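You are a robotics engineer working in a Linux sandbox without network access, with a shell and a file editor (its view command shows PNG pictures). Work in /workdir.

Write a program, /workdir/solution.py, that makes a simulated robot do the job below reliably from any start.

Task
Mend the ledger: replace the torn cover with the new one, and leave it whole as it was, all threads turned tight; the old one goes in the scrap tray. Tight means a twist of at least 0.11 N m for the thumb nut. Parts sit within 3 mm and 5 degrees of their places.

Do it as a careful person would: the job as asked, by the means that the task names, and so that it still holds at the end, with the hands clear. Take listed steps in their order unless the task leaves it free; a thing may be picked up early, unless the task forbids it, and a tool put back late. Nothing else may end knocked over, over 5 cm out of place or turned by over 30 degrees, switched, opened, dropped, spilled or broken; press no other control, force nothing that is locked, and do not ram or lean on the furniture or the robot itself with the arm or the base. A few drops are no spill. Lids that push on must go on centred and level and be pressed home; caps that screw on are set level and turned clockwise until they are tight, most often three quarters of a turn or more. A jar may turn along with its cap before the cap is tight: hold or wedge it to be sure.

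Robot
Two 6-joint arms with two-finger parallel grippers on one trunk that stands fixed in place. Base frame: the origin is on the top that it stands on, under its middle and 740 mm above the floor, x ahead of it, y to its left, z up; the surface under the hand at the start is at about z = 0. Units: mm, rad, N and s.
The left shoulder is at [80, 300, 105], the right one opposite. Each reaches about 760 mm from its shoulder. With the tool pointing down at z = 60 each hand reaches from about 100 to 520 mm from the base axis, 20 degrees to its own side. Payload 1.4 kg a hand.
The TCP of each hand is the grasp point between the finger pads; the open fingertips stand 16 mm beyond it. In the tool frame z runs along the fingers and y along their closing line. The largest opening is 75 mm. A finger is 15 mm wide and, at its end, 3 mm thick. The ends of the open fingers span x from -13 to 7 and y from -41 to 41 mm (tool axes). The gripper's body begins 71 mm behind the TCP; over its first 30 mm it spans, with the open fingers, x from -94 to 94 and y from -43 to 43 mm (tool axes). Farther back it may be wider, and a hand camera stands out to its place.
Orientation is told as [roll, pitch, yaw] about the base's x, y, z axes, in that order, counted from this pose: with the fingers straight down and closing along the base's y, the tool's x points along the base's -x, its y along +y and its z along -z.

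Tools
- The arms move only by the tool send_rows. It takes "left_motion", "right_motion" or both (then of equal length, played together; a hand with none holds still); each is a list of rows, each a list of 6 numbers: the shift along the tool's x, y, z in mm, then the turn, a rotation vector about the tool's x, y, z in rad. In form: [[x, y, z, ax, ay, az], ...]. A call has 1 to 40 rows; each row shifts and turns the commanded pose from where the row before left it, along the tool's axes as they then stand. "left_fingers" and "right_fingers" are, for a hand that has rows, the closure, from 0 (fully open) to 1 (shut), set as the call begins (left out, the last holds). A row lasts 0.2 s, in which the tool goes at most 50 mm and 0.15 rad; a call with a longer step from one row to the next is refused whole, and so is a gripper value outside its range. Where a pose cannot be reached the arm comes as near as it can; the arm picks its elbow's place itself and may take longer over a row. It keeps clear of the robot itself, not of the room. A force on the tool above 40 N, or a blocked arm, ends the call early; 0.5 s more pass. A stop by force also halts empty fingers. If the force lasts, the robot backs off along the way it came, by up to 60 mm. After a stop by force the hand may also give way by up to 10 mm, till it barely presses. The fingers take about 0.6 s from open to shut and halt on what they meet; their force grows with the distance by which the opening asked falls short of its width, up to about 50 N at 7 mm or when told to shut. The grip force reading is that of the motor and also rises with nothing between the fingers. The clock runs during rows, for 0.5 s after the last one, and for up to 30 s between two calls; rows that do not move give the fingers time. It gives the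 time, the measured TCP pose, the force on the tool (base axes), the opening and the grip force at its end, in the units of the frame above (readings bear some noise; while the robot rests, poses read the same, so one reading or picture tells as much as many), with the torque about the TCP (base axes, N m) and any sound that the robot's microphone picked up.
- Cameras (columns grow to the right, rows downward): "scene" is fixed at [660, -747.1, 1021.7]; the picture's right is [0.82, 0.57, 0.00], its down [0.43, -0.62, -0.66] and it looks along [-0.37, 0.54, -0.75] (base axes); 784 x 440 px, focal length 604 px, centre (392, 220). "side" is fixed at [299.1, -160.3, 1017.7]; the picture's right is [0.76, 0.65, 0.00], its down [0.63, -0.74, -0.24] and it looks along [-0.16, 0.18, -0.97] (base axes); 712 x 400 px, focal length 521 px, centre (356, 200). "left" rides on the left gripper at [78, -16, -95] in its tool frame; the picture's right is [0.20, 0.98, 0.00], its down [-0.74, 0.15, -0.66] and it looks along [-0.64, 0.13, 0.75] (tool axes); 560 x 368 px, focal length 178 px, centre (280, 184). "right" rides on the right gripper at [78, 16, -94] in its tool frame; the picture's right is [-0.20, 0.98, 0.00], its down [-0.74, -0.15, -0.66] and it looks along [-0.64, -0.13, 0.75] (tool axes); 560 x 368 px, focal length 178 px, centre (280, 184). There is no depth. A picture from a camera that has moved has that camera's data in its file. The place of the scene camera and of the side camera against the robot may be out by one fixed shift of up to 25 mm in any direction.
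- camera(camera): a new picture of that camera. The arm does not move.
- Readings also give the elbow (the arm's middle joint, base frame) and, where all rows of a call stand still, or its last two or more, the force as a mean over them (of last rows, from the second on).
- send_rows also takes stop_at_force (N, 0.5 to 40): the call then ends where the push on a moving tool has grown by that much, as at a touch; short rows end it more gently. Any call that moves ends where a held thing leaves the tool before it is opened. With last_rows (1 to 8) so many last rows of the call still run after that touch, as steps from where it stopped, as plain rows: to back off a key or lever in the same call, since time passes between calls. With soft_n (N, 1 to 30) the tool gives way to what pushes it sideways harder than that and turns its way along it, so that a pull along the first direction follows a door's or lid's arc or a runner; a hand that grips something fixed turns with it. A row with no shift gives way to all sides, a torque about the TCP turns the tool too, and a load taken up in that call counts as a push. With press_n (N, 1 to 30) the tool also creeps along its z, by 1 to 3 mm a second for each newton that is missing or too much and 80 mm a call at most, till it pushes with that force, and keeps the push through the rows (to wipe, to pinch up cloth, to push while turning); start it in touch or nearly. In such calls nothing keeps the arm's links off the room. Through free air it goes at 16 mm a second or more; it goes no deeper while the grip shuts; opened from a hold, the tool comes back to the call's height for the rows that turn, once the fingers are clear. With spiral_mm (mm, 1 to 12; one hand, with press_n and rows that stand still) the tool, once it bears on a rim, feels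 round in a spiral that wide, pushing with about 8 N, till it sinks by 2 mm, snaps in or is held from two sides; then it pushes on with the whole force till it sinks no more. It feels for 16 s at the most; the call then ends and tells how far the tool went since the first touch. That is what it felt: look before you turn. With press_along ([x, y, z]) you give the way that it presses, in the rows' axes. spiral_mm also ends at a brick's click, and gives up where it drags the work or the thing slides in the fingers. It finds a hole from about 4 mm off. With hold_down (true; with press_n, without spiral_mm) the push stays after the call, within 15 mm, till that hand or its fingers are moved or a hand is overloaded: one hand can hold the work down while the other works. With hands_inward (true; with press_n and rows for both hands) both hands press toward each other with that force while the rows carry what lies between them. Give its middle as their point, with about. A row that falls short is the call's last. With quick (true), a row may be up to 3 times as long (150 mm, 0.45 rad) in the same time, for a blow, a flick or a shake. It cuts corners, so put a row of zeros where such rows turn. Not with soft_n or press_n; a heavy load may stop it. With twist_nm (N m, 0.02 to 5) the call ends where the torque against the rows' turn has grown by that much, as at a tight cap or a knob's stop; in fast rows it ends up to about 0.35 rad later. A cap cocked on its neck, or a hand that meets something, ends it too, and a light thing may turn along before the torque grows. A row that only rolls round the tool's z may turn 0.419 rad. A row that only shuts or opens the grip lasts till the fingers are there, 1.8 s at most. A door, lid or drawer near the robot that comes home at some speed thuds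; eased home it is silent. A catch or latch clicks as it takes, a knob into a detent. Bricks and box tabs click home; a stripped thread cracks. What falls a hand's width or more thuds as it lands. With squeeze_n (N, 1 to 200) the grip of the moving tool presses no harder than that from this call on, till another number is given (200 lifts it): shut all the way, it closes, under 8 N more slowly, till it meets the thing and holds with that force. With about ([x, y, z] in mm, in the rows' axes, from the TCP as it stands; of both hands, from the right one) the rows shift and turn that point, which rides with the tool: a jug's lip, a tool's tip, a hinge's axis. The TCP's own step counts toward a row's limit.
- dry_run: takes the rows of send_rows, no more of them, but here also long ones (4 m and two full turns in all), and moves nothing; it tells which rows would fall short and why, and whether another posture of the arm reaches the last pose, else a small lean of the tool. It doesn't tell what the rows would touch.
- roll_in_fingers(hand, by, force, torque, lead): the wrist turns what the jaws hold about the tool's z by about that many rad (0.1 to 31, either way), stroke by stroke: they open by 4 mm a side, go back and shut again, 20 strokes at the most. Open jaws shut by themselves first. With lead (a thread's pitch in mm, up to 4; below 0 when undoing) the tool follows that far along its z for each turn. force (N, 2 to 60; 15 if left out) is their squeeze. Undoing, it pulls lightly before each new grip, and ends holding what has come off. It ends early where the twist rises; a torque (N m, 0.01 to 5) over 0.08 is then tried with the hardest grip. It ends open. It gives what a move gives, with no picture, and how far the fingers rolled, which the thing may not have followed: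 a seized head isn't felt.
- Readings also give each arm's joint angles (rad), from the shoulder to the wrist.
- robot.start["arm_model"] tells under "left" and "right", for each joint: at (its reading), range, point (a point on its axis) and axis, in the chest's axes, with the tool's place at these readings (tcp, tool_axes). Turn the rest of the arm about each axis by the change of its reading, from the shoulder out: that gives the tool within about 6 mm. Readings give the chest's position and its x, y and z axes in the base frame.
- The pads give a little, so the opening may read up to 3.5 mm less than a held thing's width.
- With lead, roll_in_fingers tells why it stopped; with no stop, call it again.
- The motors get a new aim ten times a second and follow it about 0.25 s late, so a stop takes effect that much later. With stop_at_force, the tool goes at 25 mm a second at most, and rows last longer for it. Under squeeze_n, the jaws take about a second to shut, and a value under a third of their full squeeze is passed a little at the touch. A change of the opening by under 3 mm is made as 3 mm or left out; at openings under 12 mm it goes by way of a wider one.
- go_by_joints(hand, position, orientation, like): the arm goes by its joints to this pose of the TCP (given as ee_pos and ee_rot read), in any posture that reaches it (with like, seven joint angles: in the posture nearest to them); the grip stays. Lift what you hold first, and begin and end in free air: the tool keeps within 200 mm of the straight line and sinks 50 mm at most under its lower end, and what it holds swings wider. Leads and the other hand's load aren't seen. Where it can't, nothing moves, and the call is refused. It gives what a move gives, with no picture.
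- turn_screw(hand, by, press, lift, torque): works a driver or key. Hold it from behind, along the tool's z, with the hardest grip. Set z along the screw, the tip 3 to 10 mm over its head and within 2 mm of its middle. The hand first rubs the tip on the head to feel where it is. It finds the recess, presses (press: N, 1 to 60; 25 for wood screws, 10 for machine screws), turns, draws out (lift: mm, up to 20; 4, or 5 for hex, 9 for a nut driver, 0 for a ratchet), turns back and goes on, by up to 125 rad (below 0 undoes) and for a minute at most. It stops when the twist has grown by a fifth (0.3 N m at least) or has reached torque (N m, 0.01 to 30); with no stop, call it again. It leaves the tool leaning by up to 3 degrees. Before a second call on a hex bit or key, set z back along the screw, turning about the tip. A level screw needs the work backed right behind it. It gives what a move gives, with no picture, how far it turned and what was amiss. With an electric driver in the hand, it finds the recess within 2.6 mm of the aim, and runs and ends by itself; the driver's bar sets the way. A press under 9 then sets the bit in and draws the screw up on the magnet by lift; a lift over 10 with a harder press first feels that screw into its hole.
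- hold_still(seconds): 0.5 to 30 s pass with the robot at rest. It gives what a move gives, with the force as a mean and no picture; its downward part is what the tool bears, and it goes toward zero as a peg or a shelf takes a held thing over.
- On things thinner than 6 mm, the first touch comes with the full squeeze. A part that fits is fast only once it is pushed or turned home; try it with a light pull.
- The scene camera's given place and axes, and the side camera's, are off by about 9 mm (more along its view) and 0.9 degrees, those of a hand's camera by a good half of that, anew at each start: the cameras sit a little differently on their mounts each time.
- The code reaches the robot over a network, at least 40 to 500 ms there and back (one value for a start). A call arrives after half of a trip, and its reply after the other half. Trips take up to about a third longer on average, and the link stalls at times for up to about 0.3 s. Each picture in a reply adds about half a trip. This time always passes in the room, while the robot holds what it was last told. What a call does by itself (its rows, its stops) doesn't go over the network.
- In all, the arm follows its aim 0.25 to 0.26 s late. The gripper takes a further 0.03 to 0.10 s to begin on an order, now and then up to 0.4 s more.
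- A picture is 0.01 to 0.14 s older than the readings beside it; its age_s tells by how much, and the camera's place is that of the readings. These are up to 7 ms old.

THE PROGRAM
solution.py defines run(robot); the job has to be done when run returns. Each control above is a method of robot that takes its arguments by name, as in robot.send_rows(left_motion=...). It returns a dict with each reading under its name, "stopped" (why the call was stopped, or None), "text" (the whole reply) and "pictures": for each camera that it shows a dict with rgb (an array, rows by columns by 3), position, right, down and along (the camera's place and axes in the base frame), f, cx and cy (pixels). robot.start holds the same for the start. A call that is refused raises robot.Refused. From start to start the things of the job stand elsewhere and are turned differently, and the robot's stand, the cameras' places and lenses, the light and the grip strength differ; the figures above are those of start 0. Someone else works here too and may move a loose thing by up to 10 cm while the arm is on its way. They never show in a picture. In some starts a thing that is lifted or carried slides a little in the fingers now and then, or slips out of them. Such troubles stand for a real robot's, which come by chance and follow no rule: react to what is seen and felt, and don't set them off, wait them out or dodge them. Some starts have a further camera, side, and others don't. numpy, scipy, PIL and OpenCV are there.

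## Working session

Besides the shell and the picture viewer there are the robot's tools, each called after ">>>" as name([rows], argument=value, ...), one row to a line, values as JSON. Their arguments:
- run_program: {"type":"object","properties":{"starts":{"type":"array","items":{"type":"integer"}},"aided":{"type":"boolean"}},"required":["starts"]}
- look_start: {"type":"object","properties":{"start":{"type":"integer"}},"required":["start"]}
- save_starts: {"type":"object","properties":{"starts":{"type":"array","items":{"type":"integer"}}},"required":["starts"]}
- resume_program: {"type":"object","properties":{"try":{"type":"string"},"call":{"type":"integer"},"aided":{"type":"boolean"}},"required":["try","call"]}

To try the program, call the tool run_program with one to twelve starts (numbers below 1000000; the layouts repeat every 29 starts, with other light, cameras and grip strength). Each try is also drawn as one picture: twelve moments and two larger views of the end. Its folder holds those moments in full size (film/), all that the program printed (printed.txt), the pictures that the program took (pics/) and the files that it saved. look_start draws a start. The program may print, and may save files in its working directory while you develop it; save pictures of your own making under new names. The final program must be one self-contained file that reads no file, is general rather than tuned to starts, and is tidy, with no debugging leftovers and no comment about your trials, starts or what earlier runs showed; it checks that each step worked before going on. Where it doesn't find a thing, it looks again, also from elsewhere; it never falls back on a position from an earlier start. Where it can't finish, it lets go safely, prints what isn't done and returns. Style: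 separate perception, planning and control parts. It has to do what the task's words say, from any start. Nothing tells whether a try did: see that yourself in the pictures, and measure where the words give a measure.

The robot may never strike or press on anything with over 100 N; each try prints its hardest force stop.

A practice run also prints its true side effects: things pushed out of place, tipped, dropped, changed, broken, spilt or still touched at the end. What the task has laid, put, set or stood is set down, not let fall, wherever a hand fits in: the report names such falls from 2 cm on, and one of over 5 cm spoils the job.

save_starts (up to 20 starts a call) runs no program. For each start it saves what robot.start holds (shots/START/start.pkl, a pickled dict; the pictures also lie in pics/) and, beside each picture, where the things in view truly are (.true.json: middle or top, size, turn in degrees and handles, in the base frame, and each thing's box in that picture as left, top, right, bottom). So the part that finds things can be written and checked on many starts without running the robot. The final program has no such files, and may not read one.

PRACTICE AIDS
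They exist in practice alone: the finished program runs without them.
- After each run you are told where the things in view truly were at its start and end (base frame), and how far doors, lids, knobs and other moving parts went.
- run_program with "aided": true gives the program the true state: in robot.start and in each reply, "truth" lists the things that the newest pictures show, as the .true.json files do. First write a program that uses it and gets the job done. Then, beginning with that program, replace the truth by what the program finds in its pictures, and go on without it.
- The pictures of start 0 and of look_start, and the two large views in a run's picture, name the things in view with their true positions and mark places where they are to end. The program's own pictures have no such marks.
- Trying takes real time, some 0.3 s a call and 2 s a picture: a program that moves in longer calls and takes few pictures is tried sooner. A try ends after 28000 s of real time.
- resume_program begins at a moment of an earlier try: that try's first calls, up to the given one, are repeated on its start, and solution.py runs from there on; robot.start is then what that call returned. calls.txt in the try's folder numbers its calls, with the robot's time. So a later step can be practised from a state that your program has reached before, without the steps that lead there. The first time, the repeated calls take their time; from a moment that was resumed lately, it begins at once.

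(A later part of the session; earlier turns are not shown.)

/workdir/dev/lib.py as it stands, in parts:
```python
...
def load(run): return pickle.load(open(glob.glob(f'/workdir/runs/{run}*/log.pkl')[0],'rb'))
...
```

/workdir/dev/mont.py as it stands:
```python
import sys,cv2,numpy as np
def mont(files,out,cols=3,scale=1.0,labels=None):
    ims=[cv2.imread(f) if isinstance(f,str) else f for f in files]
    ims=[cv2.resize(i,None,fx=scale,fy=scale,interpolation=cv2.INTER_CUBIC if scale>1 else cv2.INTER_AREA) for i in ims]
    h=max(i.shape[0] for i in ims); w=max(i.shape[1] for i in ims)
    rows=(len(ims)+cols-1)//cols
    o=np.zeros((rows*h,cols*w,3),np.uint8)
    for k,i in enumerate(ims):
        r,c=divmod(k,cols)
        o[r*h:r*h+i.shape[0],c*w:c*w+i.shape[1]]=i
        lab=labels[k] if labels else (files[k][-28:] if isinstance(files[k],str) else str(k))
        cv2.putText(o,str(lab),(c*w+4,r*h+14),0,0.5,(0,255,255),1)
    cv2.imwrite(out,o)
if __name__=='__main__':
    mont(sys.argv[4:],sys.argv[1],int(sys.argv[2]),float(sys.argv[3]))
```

```bash
cd /workdir; awk '$1>=291' runs/020_start0/trace.txt | cut -c1-230 | head -150
```

```text
291 STEP put_nut_on at call 291
291 == put_nut_on t=895 1
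291 == pick_nut t=895 thumb nut
291 == close_in t=895 left thumb nut 42
291   reset [-0.4 -1.2 2.3 | 0.1 0.1 -1.0]
294   send l {'opening': 42} (479.5 186.4 83.4 y90.4 t0.3) lag [1.9 0.6 -1.0 | 0.2 -0.0 0.6] F [-1.48  0.02 -0.43] M [ 0.02 -0.01  0.  ] w 42.7 
296 sight l thumb nut True (480.8 190.9 0.0 y91.4 t0.0) 24/1.00 <469 188 0 y-136 t0> <277 123 39 y173 t0>
298 sight l thumb nut True (480.5 190.5 0.0 y91.4 t0.0) 24/1.00 <469 188 0 y-136 t0> <277 123 39 y173 t0>
301   settled [-0.2 -0.7 -0.3 | -0.1 -0.1 -0.1]
303   send l {'stop_at_force': 4} (481.7 190.5 18.4 y91.3 t0.1) lag [2.9 0.3 -4.0 | 0.1 -0.0 0.6] F [-1.1 -0.3 -0.1] M [ 0.    0.03 -0.04] w 42.7 
304   send l {'opening': 0} (481.1 191.3 16.6 y91.5 t0.2) lag [1.7 0.5 -2.6 | 0.3 0.1 0.4] F [ 1.24 -0.18  1.19] M [ 0.    0.03 -0.02] w 23.0 
304 == carry t=924 left
306 held thumb nut [0.0 -0.2 1.8 | 0.0 -0.0 -0.0] <469 188 8 y-135 t1> <277 123 39 y173 t0>
306   settled [0.8 0.7 1.0 | -0.6 -0.0 0.2]
308 held thumb nut [0.1 -0.3 1.7 | 0.0 -0.0 -0.0] <420 139 56 y-175 t1> <277 123 39 y173 t0>
308 sight l new cover True (365.2 63.2 27.0 y95.8 t0.0) 103/0.94 <353 60 27 y96 t0>
310 held thumb nut [0.0 -0.2 1.9 | 0.0 -0.0 -0.0] <416 139 48 y-135 t1> <277 123 39 y173 t0>
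318   settled [0.6 -0.4 0.1 | -0.0 -0.0 0.3]
320   send l {'opening': 0, 'twist_nm': 0.11} (429.0 140.5 62.1 y-137.4 t0.7) lag [1.5 -0.5 -5.7 | 0.0 0.7 -0.5] F [-3.6  1.4  2.2] M [-0.1  -0.05  0.03] w 22.8 
322   send l {} (428.3 139.3 62.8 y-137.5 t0.6) lag [0.7 0.0 1.6 | 0.1 0.7 0.2] F [-0.51  0.82 -1.45] M [0.   0.01 0.  ] w 22.8 
323   send l {} (428.6 139.1 65.4 y-137.5 t0.6) lag [0.5 0.6 1.9 | 0.2 0.6 0.2] F [-1.51  1.04 -1.35] M [ 0.   -0.05  0.01] w 22.8 
324   send l {} (428.0 139.3 67.7 y-137.5 t0.6) lag [0.4 0.0 2.5 | 0.4 0.4 0.2] F [-0.96  0.54 -1.04] M [0.02 0.   0.  ] w 22.8 
324 comes_up True (428.0 139.3 67.7 y-137.5 t0.6) [-0.96  0.54 -1.04] <416 135 50 y4 t6> <277 123 39 y173 t0>
324 == carry t=961 left
326 held thumb nut [0.8 0.0 1.0 | -0.0 0.0 0.0] <416 135 54 y4 t6> <277 123 39 y173 t0>
326   settled [-0.5 1.6 0.4 | 0.3 0.3 0.2]
329 held thumb nut [0.7 -0.0 1.3 | -0.0 0.0 0.0] <418 133 56 y-168 t6> <277 123 39 y173 t0>
329 sight l new cover True (365.9 63.5 27.0 y95.6 t0.0) 116/0.96 <354 60 27 y95 t0>
331 held thumb nut [0.6 0.0 1.4 | -0.0 0.0 0.0] <418 136 47 y-127 t5> <277 123 39 y173 t0>
334   settled [-0.1 -0.1 -0.0 | 0.1 0.0 -0.2]
336   send l {'opening': 0, 'twist_nm': 0.11} (428.4 139.9 60.8 y-137.3 t0.7) lag [-0.6 -1.0 -4.1 | 0.6 0.5 -0.7] F [ 2.9 -1.7  2.2] M [-0.04 -0.01  0.01] w 22.8 
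338   send l {} (428.2 140.0 61.0 y-137.5 t0.7) lag [0.5 -1.1 3.5 | 0.7 0.4 0.2] F [-1.89  1.47 -3.05] M [-0.04 -0.09 -0.02] w 22.8 
339   send l {} (428.1 139.7 61.4 y-137.5 t1.0) lag [0.7 -1.0 6.2 | 1.1 0.0 0.1] F [-1.93  1.81 -5.19] M [ 0.07 -0.02  0.  ] w 22.8 
340 comes_up False (428.4 139.5 61.1 y-137.5 t1.0) [1.  0.4 1.5] <417 137 44 y6 t0> <277 123 39 y173 t0>
340 == tighten_nut t=1001 1
342   send l {'opening': 0, 'twist_nm': 0.11} (429.9 141.5 59.2 y-120.6 t0.7) lag [1.7 -0.1 2.6 | 0.8 0.4 -0.2] F [ 4.1 -1.8 -0.3] M [0.05 0.09 0.  ] w 23.0 
344   send l {'opening': 0, 'twist_nm': 0.11} (431.4 142.1 59.2 y-120.5 t1.0) lag [2.9 0.9 1.9 | 0.8 0.8 -0.3] F [-0.1  0.8  0.4] M [-0.01 -0.02  0.05] w 23.0 
346 sight l new cover True (367.2 64.3 27.0 y95.3 t0.0) 113/0.93 <355 61 27 y95 t0>
346 nut on post 43.8 exp 43.2 <418 136 43 y-56 t0> <279 124 39 y173 t0>
348   send l {'opening': 0, 'twist_nm': 0.11} (431.3 140.8 59.0 y-119.9 t0.8) lag [0.4 0.1 1.5 | 0.9 0.1 -0.8] F [0.5 1.6 0.4] M [-0.08 -0.15  0.04] w 22.8 
350   send l {'opening': 0, 'twist_nm': 0.11} (432.4 141.7 59.5 y-120.2 t0.8) lag [1.7 0.6 0.4 | 0.8 0.5 -0.6] F [ 1.9 -1.1  0.4] M [0.09 0.11 0.04] w 22.8 
352   send l {'opening': 0, 'twist_nm': 0.11} (432.3 141.2 56.5 y-120.0 t0.6) lag [1.3 0.9 2.8 | 0.8 0.0 -0.8] F [ 1.3  0.3 -0.6] M [-0.12 -0.23  0.  ] w 22.8 
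354 sight l new cover True (368.2 64.8 27.0 y95.0 t0.0) 109/0.93 <356 61 27 y95 t0>
354 nut on post 42.6 exp 41.4 <420 136 41 y32 t0> <280 124 39 y172 t0>
356   send l {'opening': 0, 'twist_nm': 0.11} (433.0 140.8 57.6 y-120.5 t0.7) lag [0.6 0.4 1.2 | 0.8 0.3 -0.3] F [ 2.2 -1.3  1.1] M [0.11 0.12 0.06] w 23.0 
358   send l {'opening': 0, 'twist_nm': 0.11} (433.5 140.5 56.4 y-120.0 t0.9) lag [0.5 1.0 1.7 | 1.0 0.3 -0.7] F [1.3 0.1 0.1] M [0.01 0.   0.03] w 23.0 
360   send l {'opening': 0, 'twist_nm': 0.11} (433.8 140.9 56.0 y-120.2 t1.0) lag [1.0 1.0 1.5 | 1.1 0.3 -0.6] F [-0.6  0.  -0.2] M [-0.05 -0.31  0.02] w 23.0 
362 sight l new cover True (369.3 64.9 27.0 y94.7 t0.0) 109/0.93 <357 61 27 y95 t0>
362 nut on post 40.6 exp 39.7 <421 136 40 y119 t0> <282 125 39 y172 t0>
364   send l {'opening': 0, 'twist_nm': 0.11} (435.6 141.2 55.7 y-120.2 t0.8) lag [1.6 1.1 1.2 | 0.9 0.2 -0.5] F [ 1.5 -0.1  1.4] M [0.04 0.04 0.04] w 23.0 
365 !! trouble the hand was pushed off the nut's middle
365 == clear_hands t=1146
366   send l {'opening': 42} (429.2 132.2 52.2 y87.3 t1.5) lag [6.3 4.4 4.5 | -1.6 -0.3 3.5] F [ 1.28 -1.15 -0.16] M [ 0.03  0.02 -0.35] w 41.8 
367 STEP tighten_nut at call 367
367 == find t=1150 new cover
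369 sight l new cover False  21/0.12 89/0.77 79/0.61 
371 sight l new cover True (433.9 32.1 27.0 y142.7 t0.0) 21/0.11 145/0.84 106/0.62 <422 28 27 y142 t0>
371 == tighten_nut t=1162 1
371 == reach_round_nut t=1162 1
371 == close_in t=1162 left new cover 40
372   send l {'opening': 40} (422.6 125.0 81.2 y88.7 t0.5) lag [3.8 -1.1 0.6 | -0.6 0.0 0.5] F [ 2.79 -1.1   0.83] M [ 0.    0.02 -0.04] w 40.0 
373 sight l new cover True (433.9 32.3 27.0 y142.8 t0.0) 112/0.88 <422 28 27 y142 t0>
375 sight l new cover True (433.5 32.4 27.0 y142.7 t0.0) 107/0.86 <422 28 27 y142 t0>
379   settled [-0.9 -1.1 -1.3 | 0.4 -0.1 -0.2]
381   send l {'stop_at_force': 4} (421.8 131.0 58.5 y89.6 t0.6) lag [3.9 -2.3 -0.4 | -0.6 0.1 0.2] F [0.7 0.  0.4] M [ 0.01  0.04 -0.02] w 40.0 
382 sight l new cover True (433.3 31.9 27.0 y142.6 t0.0) 99/0.87 <422 28 27 y142 t0>
382 nut on post 40.6 exp 39.1 <409 126 39 y-43 t0> <324 15 39 y-140 t0>
384   send l {'opening': 0, 'twist_nm': 0.11} (421.3 128.6 58.3 y46.3 t0.9) lag [0.0 0.0 0.0 | 0.0 0.0 0.0] F [ 1.8 -0.9  1.5] M [ 0.08  0.09 -0.12] w 23.0 STOP row 12 (left hand): the torque grew by the amount asked; the com
385   send l {'opening': 0} (421.2 128.5 58.1 y46.3 t0.9) lag [0.1 0.0 0.1 | 0.0 0.0 0.0] F [0.87 0.4  0.58] M [-0.04 -0.12 -0.09] w 22.8 
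389 twist 0.24999999999999997 [-0.04, 0.01, 0.02, -0.03, -0.02, -0.02, 0.0, -0.12, -0.09, 0.03, 0.13, 0.32, 0.29] [] h 39.00 <411 126 39 y-89 t0> <325 16 39 y-140 t0> <422 28 0 y142 t0>
391 sight l new cover True (434.3 31.8 27.0 y142.2 t0.0) 100/0.85 31/0.26 40/0.36 <423 28 27 y142 t0>
391 nut on post 40.3 exp 39.0 <411 126 39 y-89 t0> <325 16 39 y-140 t0>
392 STEP check_work at call 392
392 == check_work t=1198
392 == find t=1198 scrap tray
392   reset [-0.7 1.2 2.9 | -0.4 -0.1 -0.7]
395 sight l scrap tray True (315.1 297.9 0.0 y90.2 t0.0) 65/1.00 <305 295 0 y90 t0>
395 == find t=1206 torn cover
397 sight l torn cover True (314.4 293.3 4.0 y90.4 t0.0) 158/0.99 <304 290 4 y90 t0>
397 == find t=1208 new cover
399 sight l new cover True (434.6 31.3 27.0 y142.1 t0.0) 148/0.81 148/0.81 32/0.18 <423 28 27 y142 t0>
399 STEP None at call 399
399 == finish t=1214
399 == clear_hands t=1214
400   send l {'opening': 42} (408.5 90.7 107.9 y44.5 t0.3) lag [-2.2 1.1 -2.6 | 0.2 0.0 0.2] F [-0.96  0.71 -0.31] M [ 0.06  0.01 -0.02] w 42.8 
```

```bash
cd /workdir/dev; cat lib.py | head -40; python - <<'E'
from lib import *
L=load('020_start0')
for i in (363,364,365,366):
    n,k,r=L[i];print(i,n,{a:(b if 'motion' not in a else len(b)) for a,b in k.items()});print('   ',r['stopped'],r['left_moment'],r['left_contact_force'],r['left_gripper_width'],r['left_grasp_force'],r['time']);print([ (t['name'],t['centre'],t['yaw']) for t in r['truth'] if 'ledger' in t['name'] or 'nut' in t['name']])
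E
grep -n "twist\|trouble\|STEP\|STOP" ../runs/020_start7/trace.txt | grep -v "twist_nm': 0.11}.*[0-9] $" | cut -c1-260 | tail -32
```

```text
import sys,pickle,glob,json,time
sys.path.insert(0,'/workdir/dev')
for f in sorted(glob.glob('/workdir/src/*.py')): exec(compile(open(f).read(),f,'exec'))
from mont import mont
np.set_printoptions(suppress=True,precision=2,linewidth=200)
def rp(reply,side):
    pose=np.eye(4);pose[:3,:3]=Rotation.from_euler('xyz',reply[side+'_ee_rot']).as_matrix();pose[:3,3]=reply[side+'_ee_pos'];return pose@POINT_DOWN
def misses(o,pic,X):
    e=o.seen_from(pic,X);n,pl,s=edge_candidates(pic,e,X,3);m=pl-(pic.project(apply(X,e.points))*n).sum(1)[:,None]
    b=np.minimum(s,.3)*np.exp(-.5*(m/.7)**2);b/=b.sum(1,keepdims=True)+.03
    return e,n,(b*m).sum(1)/(b.sum(1)+1e-9),b.sum(1)
def draw(o,pic,X,S=2,gamma=.8,crop=None):
    im=cv2.resize((255*(np.clip(pic.rgb,0,255)/255)**gamma).astype(np.uint8)[:,:,::-1].copy(),None,fx=S,fy=S,interpolation=cv2.INTER_CUBIC)
    if len(o.seen_from(pic,X).points):
        e,n,m,w=misses(o,pic,X)
        for p,w in zip(pic.project(apply(X,e.points)),w): cv2.circle(im,tuple(int(v) for v in((p+.5)*S-.5)*8),10,(0,255,0) if w>.4 else (0,0,255),-1,cv2.LINE_AA,3)
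    cs,_=cv2.findContours(cv2.resize(pic.hidden,None,fx=S,fy=S,interpolation=0),1,1);cv2.drawContours(im,cs,-1,(255,0,255),1)
    if crop: im=im[int(crop[1]*S):int(crop[3]*S),int(crop[0]*S):int(crop[2]*S)]
    return im
def true_pose(t): return flat_pose(t['centre'][0],t['centre'][1],t['foot_top_z'][0],np.radians(t['yaw']))
def load(run): return pickle.load(open(glob.glob(f'/workdir/runs/{run}*/log.pkl')[0],'rb'))
def angles_of(chain,r,h): return chain.solve(read_pose(r,h),np.array(r[h+'_joint angles'])[Chain.JOINTS])
def start_cal(st):
    ch={h:Chain(st,h) for h in('left','right')};cal=Calibration(st,ch)
    for h in ch:
        f=fit_outline(fingers_outline(h),Picture(st['pictures'][h]),inverse(cal.mount(h)),[4.5,2.7,4.5]+[.005]*3);cal.add(h,None,f)
    return ch,cal
def hand_pic(cal,d,last,h):
    p=Picture(d);q=angles_of(cal.chains[h],last,h);p.pose=cal.tool(h,q)@cal.mount(h)
    for b in hand_bodies(last[h+'_gripper_width']): p.hide(apply(inverse(cal.mount(h)),b))
    return p,q
BACKLASH=np.radians([.12,.03,0.001,0.001,.045,.05])
def walk(L):
    """Yields (index, hand, picture data, last reading, angles less slack, reply) for hand pictures."""
    ch={h:Chain(L[0][2],h) for h in('left','right')};sl={h:np.zeros(6) for h in ch};q={}
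    for i,(name,k,r) in enumerate(L):
        if 'left_ee_pos' in r:
            last=r
            for h in ch:
                n=angles_of(ch[h],r,h);sl[h]=np.clip(sl[h]+n-q.get(h,n),-BACKLASH,BACKLASH);q[h]=n
363 send_rows {'left_motion': 5, 'quick': True, 'left_fingers': 0.4666666666666667}
    None [0.05, -0.03, -0.01] [0.8, -0.9, 0.6] 40.0 0.0 1130.1
[('post-bound ledger', [357.0, 61.0, 23.0], 94.0), ('thumb nut', [421.0, 136.0, 46.0], 119.0), ('thumb nut', [282.0, 125.0, 46.0], 172.0)]
364 send_rows {'left_motion': 34, 'squeeze_n': 40, 'twist_nm': 0.11, 'left_fingers': 1.0}
    None [0.04, 0.04, 0.04] [1.5, -0.1, 1.4] 23.0 39.2 1141.8
[('post-bound ledger', [358.0, 61.0, 23.0], 94.0), ('thumb nut', [423.0, 136.0, 46.0], -91.0), ('thumb nut', [283.0, 126.0, 46.0], 172.0)]
365 send_rows {'left_motion': 16, 'quick': True, 'left_fingers': 0.4666666666666667}
    None [-0.01, -0.1, -0.3] [1.4, -0.3, 0.9] 41.8 9.6 1146.1
[('post-bound ledger', [423.0, 27.0, 23.0], 141.0), ('thumb nut', [414.0, 125.0, 46.0], -44.0), ('thumb nut', [325.0, 16.0, 46.0], -141.0)]
366 send_rows {'left_motion': 4, 'left_fingers': 0.43999999999999995}
    None [0.03, 0.02, -0.35] [1.2, -1.6, -0.4] 41.8 9.4 1147.7
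[('post-bound ledger', [423.0, 27.0, 23.0], 141.0), ('thumb nut', [414.0, 125.0, 46.0], -44.0), ('thumb nut', [325.0, 16.0, 46.0], -141.0)]
1:  0 STEP survey at call 0
28: 22 STEP take_nut_off at call 22
73: 81   send l {'stop_at_force': 4} (169.5 130.3 17.6 y-57.3 t0.2) lag [-0.4 -1.7 -0.1 | 0.5 -0.1 -0.8] F [ 1.4  0.  -0.3] M [-0.01  0.05  0.02] w 23.0 STOP row 5 (left hand): the force on the tool changed by as much as w
76: 84 STEP take_nut_off at call 84
120:136   send l {'stop_at_force': 4} (469.7 171.7 16.3 y68.4 t0.2) lag [-2.2 0.8 -0.1 | 0.3 -0.2 -0.1] F [-0.7  0.   0.4] M [ 0.    0.03 -0.01] w 22.8 STOP row 5 (left hand): the force on the tool changed by as much as w
121:137   send l {'stop_at_force': 4} (469.8 171.7 16.3 y68.4 t0.3) lag [-2.9 0.7 -0.3 | 0.4 -0.2 -0.2] F [ 1.6 -0.3  0.8] M [0.03 0.06 0.  ] w 22.8 STOP row 2 (left hand): the force on the tool changed by as much as w
124:140 STEP scrap_torn_cover at call 140
145:160   send l {'stop_at_force': 4} (301.7 359.3 23.4 y-0.7 t0.2) lag [-1.3 0.9 -0.2 | -0.1 -0.2 0.2] F [-0.5 -0.4 -0.5] M [-0.04  0.02 -0.01] w 25.5 STOP row 6 (left hand): the force on the tool changed by as much as w
148:163 STEP fit_new_cover at call 163
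173:193   send r {'stop_at_force': 4} (200.1 -68.2 23.1 y138.3 t1.0) lag [-0.8 0.9 -0.1 | -0.1 -0.5 -0.2] F [ 1.4  1.3 -0.3] M [-0.11  0.09  0.02] w 25.5 STOP row 6 (right hand): the force on the tool changed by as much as 
174:194   send r {'stop_at_force': 4} (200.3 -68.4 22.9 y138.2 t1.0) lag [-0.4 1.0 -0.2 | -0.1 -0.5 -0.1] F [0.  0.6 1. ] M [-0.05  0.05 -0.06] w 25.5 STOP row 3 (right hand): the force on the tool changed by as much as 
197:229 STEP put_nut_on at call 229
228:273   send l {'opening': 0, 'twist_nm': 0.11} (256.3 91.1 55.7 y-106.8 t0.4) lag [0.0 0.0 0.0 | 0.0 0.0 0.0] F [0.7 2.1 0.4] M [ 0.04  0.24 -0.06] w 23.0 STOP row 29 (left hand): the torque grew by the amount asked; the com
230:288 twist 0.030000000000000006 [0.0, 0.06, 0.05, 0.07, 0.06, 0.03, 0.07, 0.09, 0.04, 0.04, -0.01, 0.06, -0.03, 0.03] 0.04 h 40.95 <474 174 0 y-147 t0> <258 88 41 y173 t0> <348 48 0 y111 t0>
236:298   send l {'opening': 0, 'twist_nm': 0.11} (256.9 90.3 56.8 y-19.6 t0.3) lag [0.0 0.0 0.0 | 0.0 0.0 0.0] F [-0.1 -0.1  0.8] M [-0.08  0.05 -0.08] w 23.0 STOP row 17 (left hand): the torque grew by the amount asked; the com
238:305 twist 0.20500000000000002 [0.02, 0.01, -0.04, 0.05, -0.02, -0.08, -0.13, 0.09, 0.2, 0.23, 0.23, 0.29, 0.25] 0.045 h 39.00 <474 174 0 y-147 t0> <259 88 39 y167 t0> <349 48 0 y110 t0>
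241:308 STEP put_nut_on at call 308
276:361   send l {'opening': 0, 'twist_nm': 0.11} (384.9 133.7 55.8 y75.7 t0.2) lag [0.0 0.0 0.0 | 0.0 0.0 0.0] F [ 1.3 -0.3  1. ] M [ 0.06 -0.14 -0.02] w 22.8 STOP row 8 (left hand): the torque grew by the amount asked; the comm
278:376 twist 0.095 [0.02, 0.05, 0.05, 0.08, 0.12, 0.1, 0.14, 0.08, 0.07, 0.07, 0.09, 0.05, 0.05, 0.02] 0.025 h 39.65 <389 136 40 y132 t0> <267 67 39 y176 t0> <362 41 0 y120 t0>
280:380   send l {'opening': 0, 'twist_nm': 0.11} (384.0 136.4 56.1 y78.6 t0.7) lag [0.0 0.0 0.0 | 0.0 0.0 0.0] F [ 0.4 -0.7  1.2] M [-0.01 -0.31 -0.14] w 22.7 STOP row 8 (left hand): the torque grew by the amount asked; the comm
282:395 twist 0.21 [0.06, 0.11, 0.14, 0.12, 0.14, 0.2, 0.23, 0.13, 0.19, 0.16, 0.15, 0.24, 0.2, 0.27] 0.03 h 39.04 <387 136 39 y-79 t0> <292 34 39 y-166 t0> <390 37 0 y137 t0>
284:397 !! trouble the ledger is not where it was
287:399 STEP tighten_nut at call 399
301:415   send l {'opening': 0, 'twist_nm': 0.11} (384.5 137.2 55.7 y86.8 t0.4) lag [0.0 0.0 0.0 | 0.0 0.0 0.0] F [ 0.6 -0.4  1.2] M [ 0.04 -0.14 -0.17] w 23.0 STOP row 7 (left hand): the torque grew by the amount asked; the comm
303:419 twist 0.22 [-0.01, -0.02, -0.02, -0.03, -0.03, -0.02, 0.0, -0.17, -0.07, 0.05, 0.26, 0.29] [] h 39.04 <388 136 39 y-80 t0> <292 34 39 y-167 t0> <391 37 0 y137 t0>
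306:422 STEP check_work at call 422
315:429 STEP None at call 429
```

```bash
cd /workdir; awk '$1>=338 && $1<=400' runs/020_start7/trace.txt | cut -c1-215; cd dev; python - <<'E'
from lib import *
L=load('020_start7')
for i in (355,356,357,376,377,378):
    n,k,r=L[i];print(i,n,{a:(b if 'motion' not in a else len(b)) for a,b in k.items()});print('   ',r.get('stopped'),r.get('left_moment'),r.get('left_contact_force'),r.get('left_gripper_width'),r.get('left_grasp_force'),r.get('left_ee_pos'));print([ (t['centre'],t['yaw']) for t in r['truth'] if 'ledger' in t['name'] or 'nut' in t['name']])
E
```

```text
339   send l {'opening': 0, 'twist_nm': 0.11} (389.7 138.0 60.4 y-122.7 t0.4) lag [0.3 0.4 1.6 | -0.3 -0.2 -0.8] F [ 1.9 -0.7  1.2] M [-0.01  0.1   0.01] w 23.0 
341   send l {'opening': 0, 'twist_nm': 0.11} (389.7 137.6 59.8 y-122.4 t0.2) lag [0.2 0.6 1.5 | 0.1 0.3 -1.0] F [ 0.5  0.6 -0.1] M [-0.14 -0.03  0.01] w 22.8 
343 sight l new cover True (348.0 48.2 27.0 y110.1 t0.0) 113/0.95 <351 47 27 y110 t0>
343 nut on post 44.3 exp 43.2 <392 137 43 y-19 t0> <260 88 39 y167 t0>
345   send l {'opening': 0, 'twist_nm': 0.11} (389.3 137.1 59.3 y-122.5 t0.1) lag [-1.4 -0.2 1.5 | 0.1 -0.1 -0.9] F [2.  0.2 0.1] M [-0.01  0.09  0.06] w 22.7 
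347   send l {'opening': 0, 'twist_nm': 0.11} (390.5 138.2 58.6 y-122.7 t0.3) lag [0.2 0.2 1.6 | -0.1 0.2 -0.8] F [ 0.1 -0.2  0.5] M [0.01 0.01 0.02] w 22.8 
349   send l {'opening': 0, 'twist_nm': 0.11} (389.6 137.1 57.4 y-122.4 t0.5) lag [-1.0 0.1 2.1 | 0.3 0.4 -1.0] F [ 1.3 -0.3  1.1] M [-0.08 -0.03  0.03] w 22.8 
351 sight l new cover True (348.3 48.1 27.0 y110.0 t0.0) 114/0.93 <351 47 27 y110 t0>
351 nut on post 42.6 exp 41.4 <392 137 41 y67 t0> <260 88 39 y167 t0>
353   send l {'opening': 0, 'twist_nm': 0.11} (390.5 138.0 56.2 y-122.4 t0.7) lag [0.1 -0.1 2.8 | 0.2 0.7 -1.0] F [-2.2  1.3 -0.9] M [-0.06 -0.16  0.06] w 23.0 
355   send l {'opening': 0, 'twist_nm': 0.11} (391.2 138.7 56.1 y-122.3 t0.7) lag [1.1 0.2 2.3 | 0.2 0.7 -1.2] F [ 1.8 -0.4  0.2] M [-0.09 -0.12  0.  ] w 23.1 
357   send l {'opening': 0, 'twist_nm': 0.11} (389.1 139.7 56.1 y-122.7 t1.1) lag [0.8 -2.2 1.7 | 0.6 1.0 -0.8] F [1.1 0.4 1.4] M [0.08 0.06 0.06] w 22.8 
359 sight l new cover True (359.9 41.8 27.0 y119.3 t0.0) 96/0.87 34/0.30 46/0.42 <363 41 27 y120 t0>
359 nut on post 40.6 exp 39.7 <389 136 40 y164 t0> <267 67 39 y176 t0>
361   send l {'opening': 0, 'twist_nm': 0.11} (384.9 133.7 55.8 y75.7 t0.2) lag [0.0 0.0 0.0 | 0.0 0.0 0.0] F [ 1.3 -0.3  1. ] M [ 0.06 -0.14 -0.02] w 22.8 STOP row 8 (left hand): the torque grew by the amount asked
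362   send l {'opening': 0} (384.9 133.7 55.8 y75.7 t0.1) lag [0.0 0.1 0.0 | -0.1 -0.0 0.0] F [-0.31  0.   -0.1 ] M [-0.04 -0.12  0.02] w 22.5 
376 twist 0.095 [0.02, 0.05, 0.05, 0.08, 0.12, 0.1, 0.14, 0.08, 0.07, 0.07, 0.09, 0.05, 0.05, 0.02] 0.025 h 39.65 <389 136 40 y132 t0> <267 67 39 y176 t0> <362 41 0 y120 t0>
378   send l {'opening': 0, 'twist_nm': 0.11} (383.9 137.3 56.9 y-122.8 t0.7) lag [-1.7 -2.9 0.3 | 0.7 -0.2 -0.6] F [ 0.6 -0.9  2.4] M [0.04 0.   0.03] w 23.0 
380   send l {'opening': 0, 'twist_nm': 0.11} (384.0 136.4 56.1 y78.6 t0.7) lag [0.0 0.0 0.0 | 0.0 0.0 0.0] F [ 0.4 -0.7  1.2] M [-0.01 -0.31 -0.14] w 22.7 STOP row 8 (left hand): the torque grew by the amount asked
381   send l {'opening': 0} (383.9 136.4 56.0 y78.6 t0.7) lag [0.1 0.1 0.0 | 0.0 0.0 0.0] F [0.08 0.13 0.43] M [-0.01 -0.02 -0.11] w 22.5 
395 twist 0.21 [0.06, 0.11, 0.14, 0.12, 0.14, 0.2, 0.23, 0.13, 0.19, 0.16, 0.15, 0.24, 0.2, 0.27] 0.03 h 39.04 <387 136 39 y-79 t0> <292 34 39 y-166 t0> <390 37 0 y137 t0>
397 sight l new cover False  84/0.76 84/0.76 40/0.34 30/0.19 19/0.16 
397 !! trouble the ledger is not where it was
397 == clear_hands t=1015
398   send l {'opening': 42} (386.6 135.9 55.0 y66.2 t0.3) lag [0.2 -0.0 1.8 | -0.3 0.0 -0.8] F [ 1.65 -0.51 -0.03] M [ 0.    0.02 -0.01] w 42.6 
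399 STEP tighten_nut at call 399
399 == find t=1018 new cover
399   reset [-0.1 0.7 3.3 | -0.1 0.0 -0.8]
355 send_rows {'left_motion': 33, 'squeeze_n': 40, 'twist_nm': 0.11, 'left_fingers': 1.0}
    None [-0.09, -0.12, 0.0] [1.8, -0.4, 0.2] 23.1 36.2 [393.4, 138.2, 55.7]
[([350.0, 47.0, 23.0], 110.0), ([392.0, 137.0, 47.0], 5.0), ([261.0, 89.0, 46.0], 167.0)]
356 send_rows {'left_motion': 16, 'quick': True, 'left_fingers': 0.4666666666666667}
    None [0.01, 0.03, -0.05] [-0.5, -0.8, 0.2] 40.7 0.1 [392.0, 132.8, 54.4]
[([361.0, 41.0, 23.0], 120.0), ([387.0, 137.0, 47.0], 15.0), ([265.0, 67.0, 46.0], 177.0)]
357 send_rows {'left_motion': 33, 'squeeze_n': 40, 'twist_nm': 0.11, 'left_fingers': 1.0}
    None [0.08, 0.06, 0.06] [1.1, 0.4, 1.4] 22.8 36.3 [391.2, 139.2, 55.7]
[([362.0, 41.0, 23.0], 120.0), ([389.0, 136.0, 46.0], 164.0), ([267.0, 67.0, 46.0], 176.0)]
376 send_rows {'left_motion': 3}
    None [0.14, 0.12, 0.02] [-0.3, -0.9, 0.6] 22.5 51.2 [388.5, 134.1, 54.6]
[([362.0, 41.0, 23.0], 120.0), ([389.0, 136.0, 46.0], 132.0), ([267.0, 67.0, 46.0], 176.0)]
377 send_rows {'left_motion': 7, 'quick': True, 'left_fingers': 0.4666666666666667}
    None [-0.04, 0.02, -0.06] [1.6, -0.4, 0.0] 39.6 0.1 [390.2, 134.4, 56.2]
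[([387.0, 37.0, 23.0], 138.0), ([381.0, 135.0, 46.0], 151.0), ([288.0, 31.0, 46.0], -165.0)]
378 send_rows {'left_motion': 34, 'squeeze_n': 40, 'twist_nm': 0.11, 'left_fingers': 1.0}
    None [0.04, 0.0, 0.03] [0.6, -0.9, 2.4] 23.0 35.3 [385.9, 136.7, 56.5]
[([389.0, 37.0, 23.0], 138.0), ([385.0, 136.0, 46.0], -59.0), ([290.0, 32.0, 46.0], -166.0)]
```

```bash
cd /workdir; grep -n "STEP\|trouble" runs/020_start1/trace.txt | cut -c1-150 | head -40; n=$(grep "STEP put_nut_on" runs/020_start1/trace.txt | head -1 | awk '{print $1}'); echo $n
```

```text
1:  0 STEP survey at call 0
28: 22 STEP take_nut_off at call 22
81: 91 STEP take_nut_off at call 91
125:142 STEP scrap_torn_cover at call 142
150:169 STEP fit_new_cover at call 169
199:250 STEP put_nut_on at call 250
242:324 !! trouble the nut has jammed above its seat
245:325 STEP take_nut_off at call 325
327:427 !! trouble the nut does not come off
330:429 STEP take_nut_off at call 429
386:495 STEP put_nut_on at call 495
427:564 !! trouble the nut has jammed above its seat
430:565 STEP take_nut_off at call 565
480:629 STEP put_nut_on at call 629
483:629 !! trouble no hand can take the thumb nut
486:630 STEP put_nut_on at call 630
494:637 !! trouble no hand can take the thumb nut
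497:638 STEP put_nut_on at call 638
504:644 !! trouble no hand can take the thumb nut
507:645 STEP put_nut_on at call 645
514:651 !! trouble no hand can take the thumb nut
517:652 STEP put_nut_on at call 652
524:658 !! trouble no hand can take the thumb nut
250
```

```bash
cd /workdir; awk '$1>=262 && $1<=352' runs/020_start1/trace.txt | cut -c1-235
```

```text
262   send l {'stop_at_force': 4} (98.8 139.7 18.8 y10.0 t0.4) lag [-1.0 -0.6 -2.4 | -0.1 -0.2 -0.2] F [-0.1 -1.   0.4] M [ 0.   -0.02 -0.01] w 42.6 
263   send l {'opening': 0} (98.9 139.4 17.0 y9.9 t0.3) lag [-0.6 -0.9 -0.9 | 0.3 -0.3 0.0] F [ 0.4  -0.13  0.59] M [ 0.03  0.04 -0.01] w 23.0 
263 == carry t=682 left
265 held thumb nut [-0.1 -0.3 2.2 | 0.0 -0.0 -0.0] <324 88 0 y98 t0> <113 142 12 y163 t0>
267   settled [-0.1 -0.1 0.3 | -0.1 0.0 0.0]
270 held thumb nut [-0.0 -0.2 1.8 | 0.0 -0.0 -0.0] <324 88 0 y98 t0> <161 60 58 y-30 t1>
270 sight l new cover True (203.9 -24.8 27.0 y76.2 t0.0) 103/1.00 <216 -25 27 y76 t0>
272 held thumb nut [-0.0 -0.3 2.0 | 0.0 -0.0 -0.0] <324 88 0 y98 t0> <168 60 52 y-161 t0>
280   settled [-0.5 2.0 0.8 | -0.3 -0.1 0.1]
282   send l {'opening': 0, 'twist_nm': 0.11} (152.8 59.4 60.9 y177.0 t0.4) lag [1.0 1.4 -4.6 | 0.1 0.4 -0.8] F [-0.8 -0.5  3.7] M [0.   0.04 0.01] w 23.0 
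284   send l {} (152.7 59.8 61.1 y176.9 t0.5) lag [0.8 0.2 3.0 | 0.2 0.3 0.1] F [-0.07 -0.73 -3.49] M [ 0.01 -0.14  0.03] w 23.0 
285   send l {} (152.6 59.9 61.4 y176.9 t0.6) lag [0.4 -0.3 5.9 | 0.3 0.2 0.1] F [ 0.03  0.72 -5.73] M [-0.04 -0.16  0.01] w 23.0 
286 comes_up False (152.7 59.3 60.6 y176.9 t0.4) [-0.9 -0.4  1.7] <324 88 0 y98 t0> <166 60 45 y-30 t0>
286 == tighten_nut t=731 0
288   send l {'opening': 0, 'twist_nm': 0.11} (152.2 59.1 61.9 y-166.3 t0.1) lag [-1.0 1.6 -0.2 | -0.3 -0.1 -0.4] F [1.5 0.7 0.7] M [0.01 0.08 0.02] w 22.7 
290   send l {'opening': 0, 'twist_nm': 0.11} (153.4 59.0 62.0 y-166.2 t0.1) lag [0.3 1.9 -0.7 | -0.2 -0.1 -0.4] F [ 0.  -1.4  1.4] M [0.12 0.1  0.05] w 22.7 
292 sight l new cover True (205.3 -23.9 27.0 y76.0 t0.0) 111/0.97 <218 -25 27 y76 t0>
292 nut on post 45.4 exp 43.2 <324 88 0 y98 t0> <167 60 44 y-92 t0>
294   send l {'opening': 0, 'twist_nm': 0.11} (151.7 59.3 62.1 y-166.6 t1.4) lag [-3.3 2.1 0.4 | -0.2 -1.4 -0.0] F [-0.3 -2.1  0.7] M [0.15 0.13 0.06] w 22.7 
296   send l {'opening': 0, 'twist_nm': 0.11} (153.0 59.5 62.1 y-166.2 t0.8) lag [-2.0 2.1 -0.1 | -0.0 -0.8 -0.4] F [ 0.4 -2.2  1.4] M [0.19 0.1  0.04] w 22.8 
298   send l {'opening': 0, 'twist_nm': 0.11} (153.3 59.3 60.7 y-166.3 t0.6) lag [-1.7 2.2 0.7 | -0.0 -0.6 -0.3] F [ 0.5 -0.1 -1. ] M [-0.18  0.01  0.08] w 23.0 
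300 sight l new cover True (206.2 -24.1 27.0 y75.4 t0.0) 113/0.97 <219 -25 27 y75 t0>
300 nut on post 43.7 exp 43.2 <324 88 0 y98 t0> <168 60 42 y-9 t0>
302   send l {'opening': 0, 'twist_nm': 0.11} (155.1 60.1 61.2 y-166.0 t0.7) lag [-1.5 1.9 -0.5 | -0.1 -0.7 -0.6] F [ 0.4  1.7 -0.3] M [-0.05  0.09  0.03] w 23.0 
304   send l {'opening': 0, 'twist_nm': 0.11} (154.8 59.7 60.1 y-166.1 t0.8) lag [-1.9 2.1 0.2 | 0.1 -0.7 -0.5] F [-0.2 -0.4  1. ] M [-0.08  0.03  0.02] w 23.0 
306   send l {'opening': 0, 'twist_nm': 0.11} (155.7 59.9 59.6 y-166.2 t0.6) lag [-1.0 2.2 0.0 | -0.1 -0.6 -0.4] F [ 0.8 -2.3  1.3] M [0.14 0.05 0.05] w 22.7 
308 sight l new cover True (207.3 -23.8 27.0 y75.1 t0.0) 108/0.96 <220 -25 27 y75 t0>
308 nut on post 42.3 exp 41.5 <324 88 0 y98 t0> <170 60 40 y80 t0>
310   send l {'opening': 0, 'twist_nm': 0.11} (155.4 60.3 59.6 y-166.4 t1.1) lag [-2.7 2.0 -0.7 | -0.1 -1.1 -0.2] F [-1.7  0.3  0.1] M [0.09 0.04 0.09] w 22.7 
312   send l {'opening': 0, 'twist_nm': 0.11} (156.6 60.5 58.7 y-166.0 t0.8) lag [-1.5 2.1 -0.3 | -0.1 -0.8 -0.6] F [0.1 0.2 0.4] M [-0.08  0.01  0.02] w 22.7 
314   send l {'opening': 0, 'twist_nm': 0.11} (157.1 61.7 58.8 y31.6 t0.4) lag [0.0 0.0 0.0 | 0.0 0.0 0.0] F [ 1.7 -1.6  0.9] M [ 0.06  0.01 -0.17] w 22.8 STOP row 8 (left hand): the torque grew by the amount asked; the comm
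315   send l {'opening': 0} (157.2 61.9 58.7 y31.7 t0.5) lag [-0.2 0.1 0.1 | -0.1 0.0 -0.2] F [-0.34  0.47  0.24] M [-0.04 -0.02 -0.06] w 22.5 
321 twist 0.23500000000000004 [0.01, 0.09, -0.02, 0.02, -0.04, -0.17, -0.06, 0.01, 0.23, 0.22, 0.22, 0.3, 0.28] 0.045 h 40.28 <324 88 0 y98 t0> <171 61 39 y-1 t0> <220 -25 0 y75 t0>
323 sight l new cover True (208.1 -23.7 27.0 y74.6 t0.0) 104/0.97 <221 -24 27 y74 t0>
323 nut on post 41.1 exp 40.3 <324 88 0 y98 t0> <171 61 39 y-1 t0>
324 !! trouble the nut has jammed above its seat
324 == clear_hands t=901
325   send l {'opening': 42} (157.5 66.8 80.1 y177.7 t0.9) lag [-0.2 -0.9 1.5 | 0.2 -0.0 -0.8] F [-0.39  0.01 -0.6 ] M [0.   0.02 0.01] w 42.6 
325 STEP take_nut_off at call 325
325 == find t=903 new cover
325   reset [-0.2 -0.9 1.5 | 0.2 -0.0 -0.8]
329 sight r new cover True (208.1 -24.0 27.0 y74.6 t0.0) 190/0.94 <221 -24 27 y74 t0>
329 == take_nut_off t=915 0
329 == reach_round_nut t=915 0
330 == close_in t=921 left new cover 40
331   send l {'opening': 40} (159.2 63.8 81.8 y178.8 t0.6) lag [0.6 0.3 -0.2 | -0.2 -0.1 -0.7] F [ 0.32 -0.87  0.28] M [-0.02  0.    0.  ] w 39.6 
332 sight l new cover True (206.8 -24.8 27.0 y74.3 t0.0) 118/0.97 <221 -24 27 y74 t0>
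334 sight l new cover True (206.8 -24.4 27.0 y74.4 t0.0) 112/0.97 <221 -24 27 y74 t0>
338   settled [0.8 -2.6 0.8 | 0.4 -0.4 -0.2]
340   send l {'stop_at_force': 4} (159.4 60.9 59.3 y178.2 t0.5) lag [0.8 0.6 -2.3 | -0.2 0.1 -0.0] F [-0.3 -0.2  0.7] M [ 0.03 -0.02  0.01] w 39.6 
341 sight l new cover True (208.2 -23.5 27.0 y74.6 t0.0) 104/0.94 <221 -24 27 y74 t0>
341 nut on post 40.8 exp 40.3 <324 88 0 y98 t0> <171 61 39 y-1 t0>
343   send l {'opening': 0, 'twist_nm': 0.11} (159.5 61.7 58.6 y179.9 t0.4) lag [0.0 0.0 0.0 | 0.0 0.0 0.0] F [-1.  -1.7  1.6] M [0.05 0.02 0.18] w 22.8 STOP row 7 (left hand): the torque grew by the amount asked; the comm
344   send l {} (159.2 62.1 58.9 y179.9 t0.5) lag [-0.4 -0.9 4.7 | 0.2 -0.1 0.1] F [-0.05 -0.19 -4.77] M [-0.12 -0.07  0.05] w 22.7 
345 comes_up False (159.2 61.7 58.5 y179.9 t0.5) [-0.7 -1.2  1.2] <324 88 0 y98 t0> <171 62 39 y-2 t0>
347   send l {'opening': 0, 'twist_nm': 0.11} (158.9 62.2 57.2 y178.7 t0.3) lag [0.0 0.0 0.0 | 0.0 0.0 0.0] F [-1.4  0.6  0.1] M [ 0.04 -0.03  0.19] w 22.7 STOP row 7 (left hand): the torque grew by the amount asked; the comm
348   send l {} (158.7 62.5 57.7 y178.7 t0.3) lag [-0.1 -0.9 4.7 | 0.2 -0.1 -0.0] F [-0.2  -0.55 -4.93] M [-0.11 -0.09  0.12] w 22.7 
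349 comes_up False (158.1 61.9 57.3 y178.6 t0.3) [-1.2  0.   3.9] <324 88 0 y98 t0> <172 62 39 y-2 t0>
351 sight l new cover True (207.1 -23.1 27.0 y74.1 t0.0) 102/0.94 <220 -23 27 y74 t0>
351 nut on post 41.0 exp 40.3 <324 88 0 y98 t0> <172 62 39 y-2 t0>
```

```bash
cd /workdir/dev; cat terr.py; cat plan_all.py; for s in 2 6 18 8 26 27; do echo "--- $s"; grep "STEP\|trouble\|plan" ../runs/020_start$s/trace.txt | cut -c1-130 | head -16; done
```

```text
from lib import *
ims=[];lab=[]
for run in sys.argv[1:]:
    d=glob.glob(f'/workdir/runs/{run}*')[0];S=pickle.load(open(d+'/snap.pkl','rb'));k=sorted(S)[int(__import__('os').environ.get('K',1))];s=S[k]
    w=World(None);w.green=s['table'];w.lain=s.get('lain',w.lain);w.nut_heights=s['heights']
    for t,v in zip([w.torn,w.new,w.ledger,w.tray]+w.nuts,s['things']): vars(t).update(v)
    T=w.terrain();im=np.zeros((*T.heights.shape,3),np.uint8);im[w.green]=(60,120,60);im[T.heights>0]=(200,200,200);im[T.heights>100]=(60,60,220);im[T.room>28]=(60,180,60)
    im=cv2.resize(im,None,fx=2,fy=2,interpolation=0)
    L=load(run);seen={}
    for n,_,r in L:
        for t in r.get('truth') or []:
            if t['name'] in('pocket volume','sorting stand','teak book case'): seen[(t['name'],round(t['centre'][1]/20))]=t
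    for t in seen.values():
        c=apply(true_pose(t),box_corners((-t['size'][0]/2,-t['size'][1]/2,0),(t['size'][0]/2,t['size'][1]/2,0)));cv2.polylines(im,[cv2.convexHull(((c[:,:2]-Plan.LOW)/2.5)[:,::-1].astype(np.int32))],True,(0,255,255))
    ims.append(im[::-1,::-1].copy());lab.append(run)
mont(ims,'/workdir/view/m.png',3,1,lab)
"""Plans the whole job on true poses for each layout."""
from lib import *
def world_for(s):
    st=pickle.load(open(f'/workdir/shots/{s}/start.pkl','rb'));T=json.load(open(f'/workdir/shots/{s}/pics/000_scene.true.json'))['things']
    ch={h:Chain(st,h) for h in('left','right')};cal=Calibration(st,ch);w=World(cal)
    g=lambda n:[t for t in T if t['name']==n]
    w.torn.pose=flattened(true_pose(g('torn cover')[0]),27);w.ledger.pose=flattened(w.torn.pose,0);w.new.pose=flattened(true_pose(g('new cover')[0]),0);w.tray.pose=flattened(true_pose(g('scrap tray')[0]),0)
    p=Picture(st['pictures']['scene']);m=w.plan.tinted(p,0,['green'])[0]>0;m=ndimage.binary_opening(m,iterations=2);P=w.plan.places
    front=np.percentile(P[m][:,0],99.7);bk=max(g('pocket volume'),key=lambda t:t['centre'][1])['centre']
    t=(P[...,0]<front)&(P[...,1]<w.tray.pose[1,3]+165)
    t&=~((np.abs(P[...,0]-80)<40)&(np.abs(np.abs(P[...,1])-300)<100));t&=np.hypot(P[...,0]+20,P[...,1])>75
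    t&=~((np.abs(P[...,0]-bk[0]-10)<90)&(P[...,1]<bk[1]+25));w.green=t
    return w,{h:Reach(h,cal) for h in ch},front
def job(s):
    w,R,front=world_for(s);rs=list(R.values());out=f'{s:2d} f{front:.0f}';sw=[]
    for post in(0,1):
        k=plan_sweep(rs,w.cover,post,w.terrain());sw.append(k)
        if k is None: return out+' NO SWEEP'
        out+=f' {k.side[0]}{k.high-k.low:.1f}';w.note_nut(post,None);hold=shift(z=NUT_GRIP)@POINT_DOWN
        start=down_pose((*w.post_place(post)[:2],51+NUT_GRIP),k.high)@hold
        r=nut_rest(R[k.side],R[k.side],w.nuts[post],hold,start,w.terrain(),w.new.pose[:2,3])
        if r is None: return out+' NO REST'
        w.nuts[post].pose=r;out+=' (%.0f,%.0f r%.0f)'%(*r[:2,3],w.terrain(w.nuts[post]).elbow_room(r[None,:3,3]))
    goals=[w.tray.pose@flat_pose(0,0,TRAY_FLOOR,t)@shift(x=-4) for t in(0,np.pi)]
    for cover,goals in((w.torn,goals),(w.new,[flattened(w.ledger.pose,27)])):
        for n in range(3):
            m=plan_cover_move(rs,cover,goals,w.terrain(cover))
            if m is None: return out+f' NO MOVE {cover.name}'
            dress_cover(cover);cover.pose=m.goal;cover.level=m.goal[2,3];out+=' '+m.side[0].upper()
            if m.is_last: break
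            out+='(%.0f,%.0f r%.0f)'%(*m.goal[:2,3],w.terrain(cover).elbow_room(apply(m.goal,cover.underside())))
        out+=' |'
    w.note_on_ledger(w.new)
    for post in(0,1):
        k=plan_sweep(rs,w.cover,post,w.terrain());nut=w.nuts[post];gr=nut_grips(R[k.side],nut.pose[:3,3],w.terrain(nut))
        if not gr: return out+' NO NUT GRIP'
        start=flattened(gr[0]@hold,0);nut.pose=None
        ok=carry_path(R[k.side],nut,hold,start,flat_pose(*w.post_place(post)[:2],POST_HEIGHT+16,k.view),w.terrain());out+=' ok' if ok else ' NO CARRY';w.note_nut(post,39)
    v=[len(list(viewing_poses(min(rs,key=lambda r:np.linalg.norm(r.chain.foot-p)),p,w.terrain()))) for p in(w.tray.pose[:3,3],w.ledger.pose[:3,3])]
    return out+f' views {v}'
if __name__=='__main__':
    from multiprocessing import Pool
    with Pool(2) as P:
        for l in P.imap(job,[int(a) for a in sys.argv[1:]] or range(29)): print(l,flush=True)
--- 2
  0 STEP survey at call 0
 22 STEP take_nut_off at call 22
 79 !! trouble the left arm did not get where it was sent
 82 !! trouble the left arm did not get where it was sent
 85 !! trouble the left arm did not get where it was sent
 86 STEP fetch_fallen_nut at call 86
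 88 !! trouble no hand can take the thumb nut
 89 STEP fetch_fallen_nut at call 89
 91 !! trouble no hand can take the thumb nut
 92 STEP fetch_fallen_nut at call 92
 94 !! trouble no hand can take the thumb nut
 95 STEP fetch_fallen_nut at call 95
 97 !! trouble no hand can take the thumb nut
 98 STEP fetch_fallen_nut at call 98
100 !! trouble no hand can take the thumb nut
101 STEP fetch_fallen_nut at call 101
--- 6
  0 STEP survey at call 0
 22 STEP take_nut_off at call 22
 82 STEP take_nut_off at call 82
135 STEP scrap_torn_cover at call 135
138 plan ('left', '-90', '(290.2 292.5 4.0 y90.0 t0.0)', True) 0.0s
158 STEP fit_new_cover at call 158
161 plan ('right', '-90', '(260.0 -195.0 0.0 y120.0 t0.0)', False) 7.0s
172 plan ('right', '-90', '(275.0 -195.0 0.0 y120.0 t0.0)', False) 7.0s
191 plan ('left', '-90', '(209.8 70.7 27.0 y98.3 t0.0)', True) 0.0s
236 STEP put_nut_on at call 236
236 !! trouble no hand can take the thumb nut
237 STEP put_nut_on at call 237
241 !! trouble no hand can take the thumb nut
242 STEP put_nut_on at call 242
246 !! trouble no hand can take the thumb nut
247 STEP put_nut_on at call 247
--- 18
  0 STEP survey at call 0
 22 STEP take_nut_off at call 22
 73 !! trouble there is no room for the thumb nut
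 73 !! trouble there is no room for the thumb nut
 75 STEP fetch_fallen_nut at call 75
 83 !! trouble the thumb nut is not where it was
 84 STEP fetch_fallen_nut at call 84
 91 !! trouble the thumb nut is not where it was
 92 STEP fetch_fallen_nut at call 92
102 !! trouble the fingers did not close on the thumb nut
104 STEP fetch_fallen_nut at call 104
106 !! trouble no hand can take the thumb nut
107 STEP fetch_fallen_nut at call 107
144 !! trouble the thumb nut is not where it was
146 STEP fetch_fallen_nut at call 146
168 !! trouble no hand can take the thumb nut
--- 8
  0 STEP survey at call 0
 22 STEP take_nut_off at call 22
 88 STEP take_nut_off at call 88
145 STEP scrap_torn_cover at call 145
148 plan ('left', '-90', '(300.0 239.7 4.0 y89.5 t0.0)', True) 0.0s
168 STEP fit_new_cover at call 168
172 plan ('right', '90', '(202.8 -2.7 27.0 y90.6 t0.0)', True) 0.1s
182 plan None 0.3s
182 !! trouble no hand can bring the new cover to its place
183 STEP fit_new_cover at call 183
187 plan None 0.3s
187 !! trouble no hand can bring the new cover to its place
188 STEP fit_new_cover at call 188
192 plan ('right', '90', '(202.1 -2.4 27.0 y90.6 t0.0)', True) 0.1s
192 !! trouble the right hand has no clear way to [ 198. -332.   82.]
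193 STEP fit_new_cover at call 193
--- 26
  0 STEP survey at call 0
 22 STEP take_nut_off at call 22
 81 STEP take_nut_off at call 81
140 STEP scrap_torn_cover at call 140
143 plan ('left', '-90', '(293.4 295.7 4.0 y90.9 t0.0)', True) 0.1s
166 STEP fit_new_cover at call 166
169 plan ('right', '-90', '(260.0 -210.0 0.0 y96.0 t0.0)', False) 1.4s
180 plan ('right', '-90', '(260.0 -210.0 0.0 y96.0 t0.0)', False) 1.9s
199 plan ('left', '90', '(320.0 20.8 27.0 y108.9 t0.0)', True) 0.1s
204 !! trouble the new cover is not where it was
206 STEP fit_new_cover at call 206
212 plan ('left', '90', '(320.3 21.1 27.0 y109.1 t0.0)', True) 0.0s
212 !! trouble the left hand has no clear way to [ 325. -121.   82.]
213 STEP fit_new_cover at call 213
219 plan ('left', '90', '(320.3 21.0 27.0 y109.0 t0.0)', True) 0.0s
219 !! trouble the left hand has no clear way to [ 325. -121.   82.]
--- 27
  0 STEP survey at call 0
 38 STEP take_nut_off at call 38
172 STEP take_nut_off at call 172
175 !! trouble the left arm did not get where it was sent
176 !! trouble the left arm did not get where it was sent
179 !! trouble the left arm did not get where it was sent
180 STEP take_nut_off at call 180
185 !! trouble the left arm did not get where it was sent
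186 !! trouble the left arm did not get where it was sent
189 !! trouble the left arm did not get where it was sent
190 STEP take_nut_off at call 190
197 !! trouble the left arm did not get where it was sent
200 !! trouble the left arm did not get where it was sent
201 STEP take_nut_off at call 201
208 !! trouble the left arm did not get where it was sent
211 !! trouble the left arm did not get where it was sent
```

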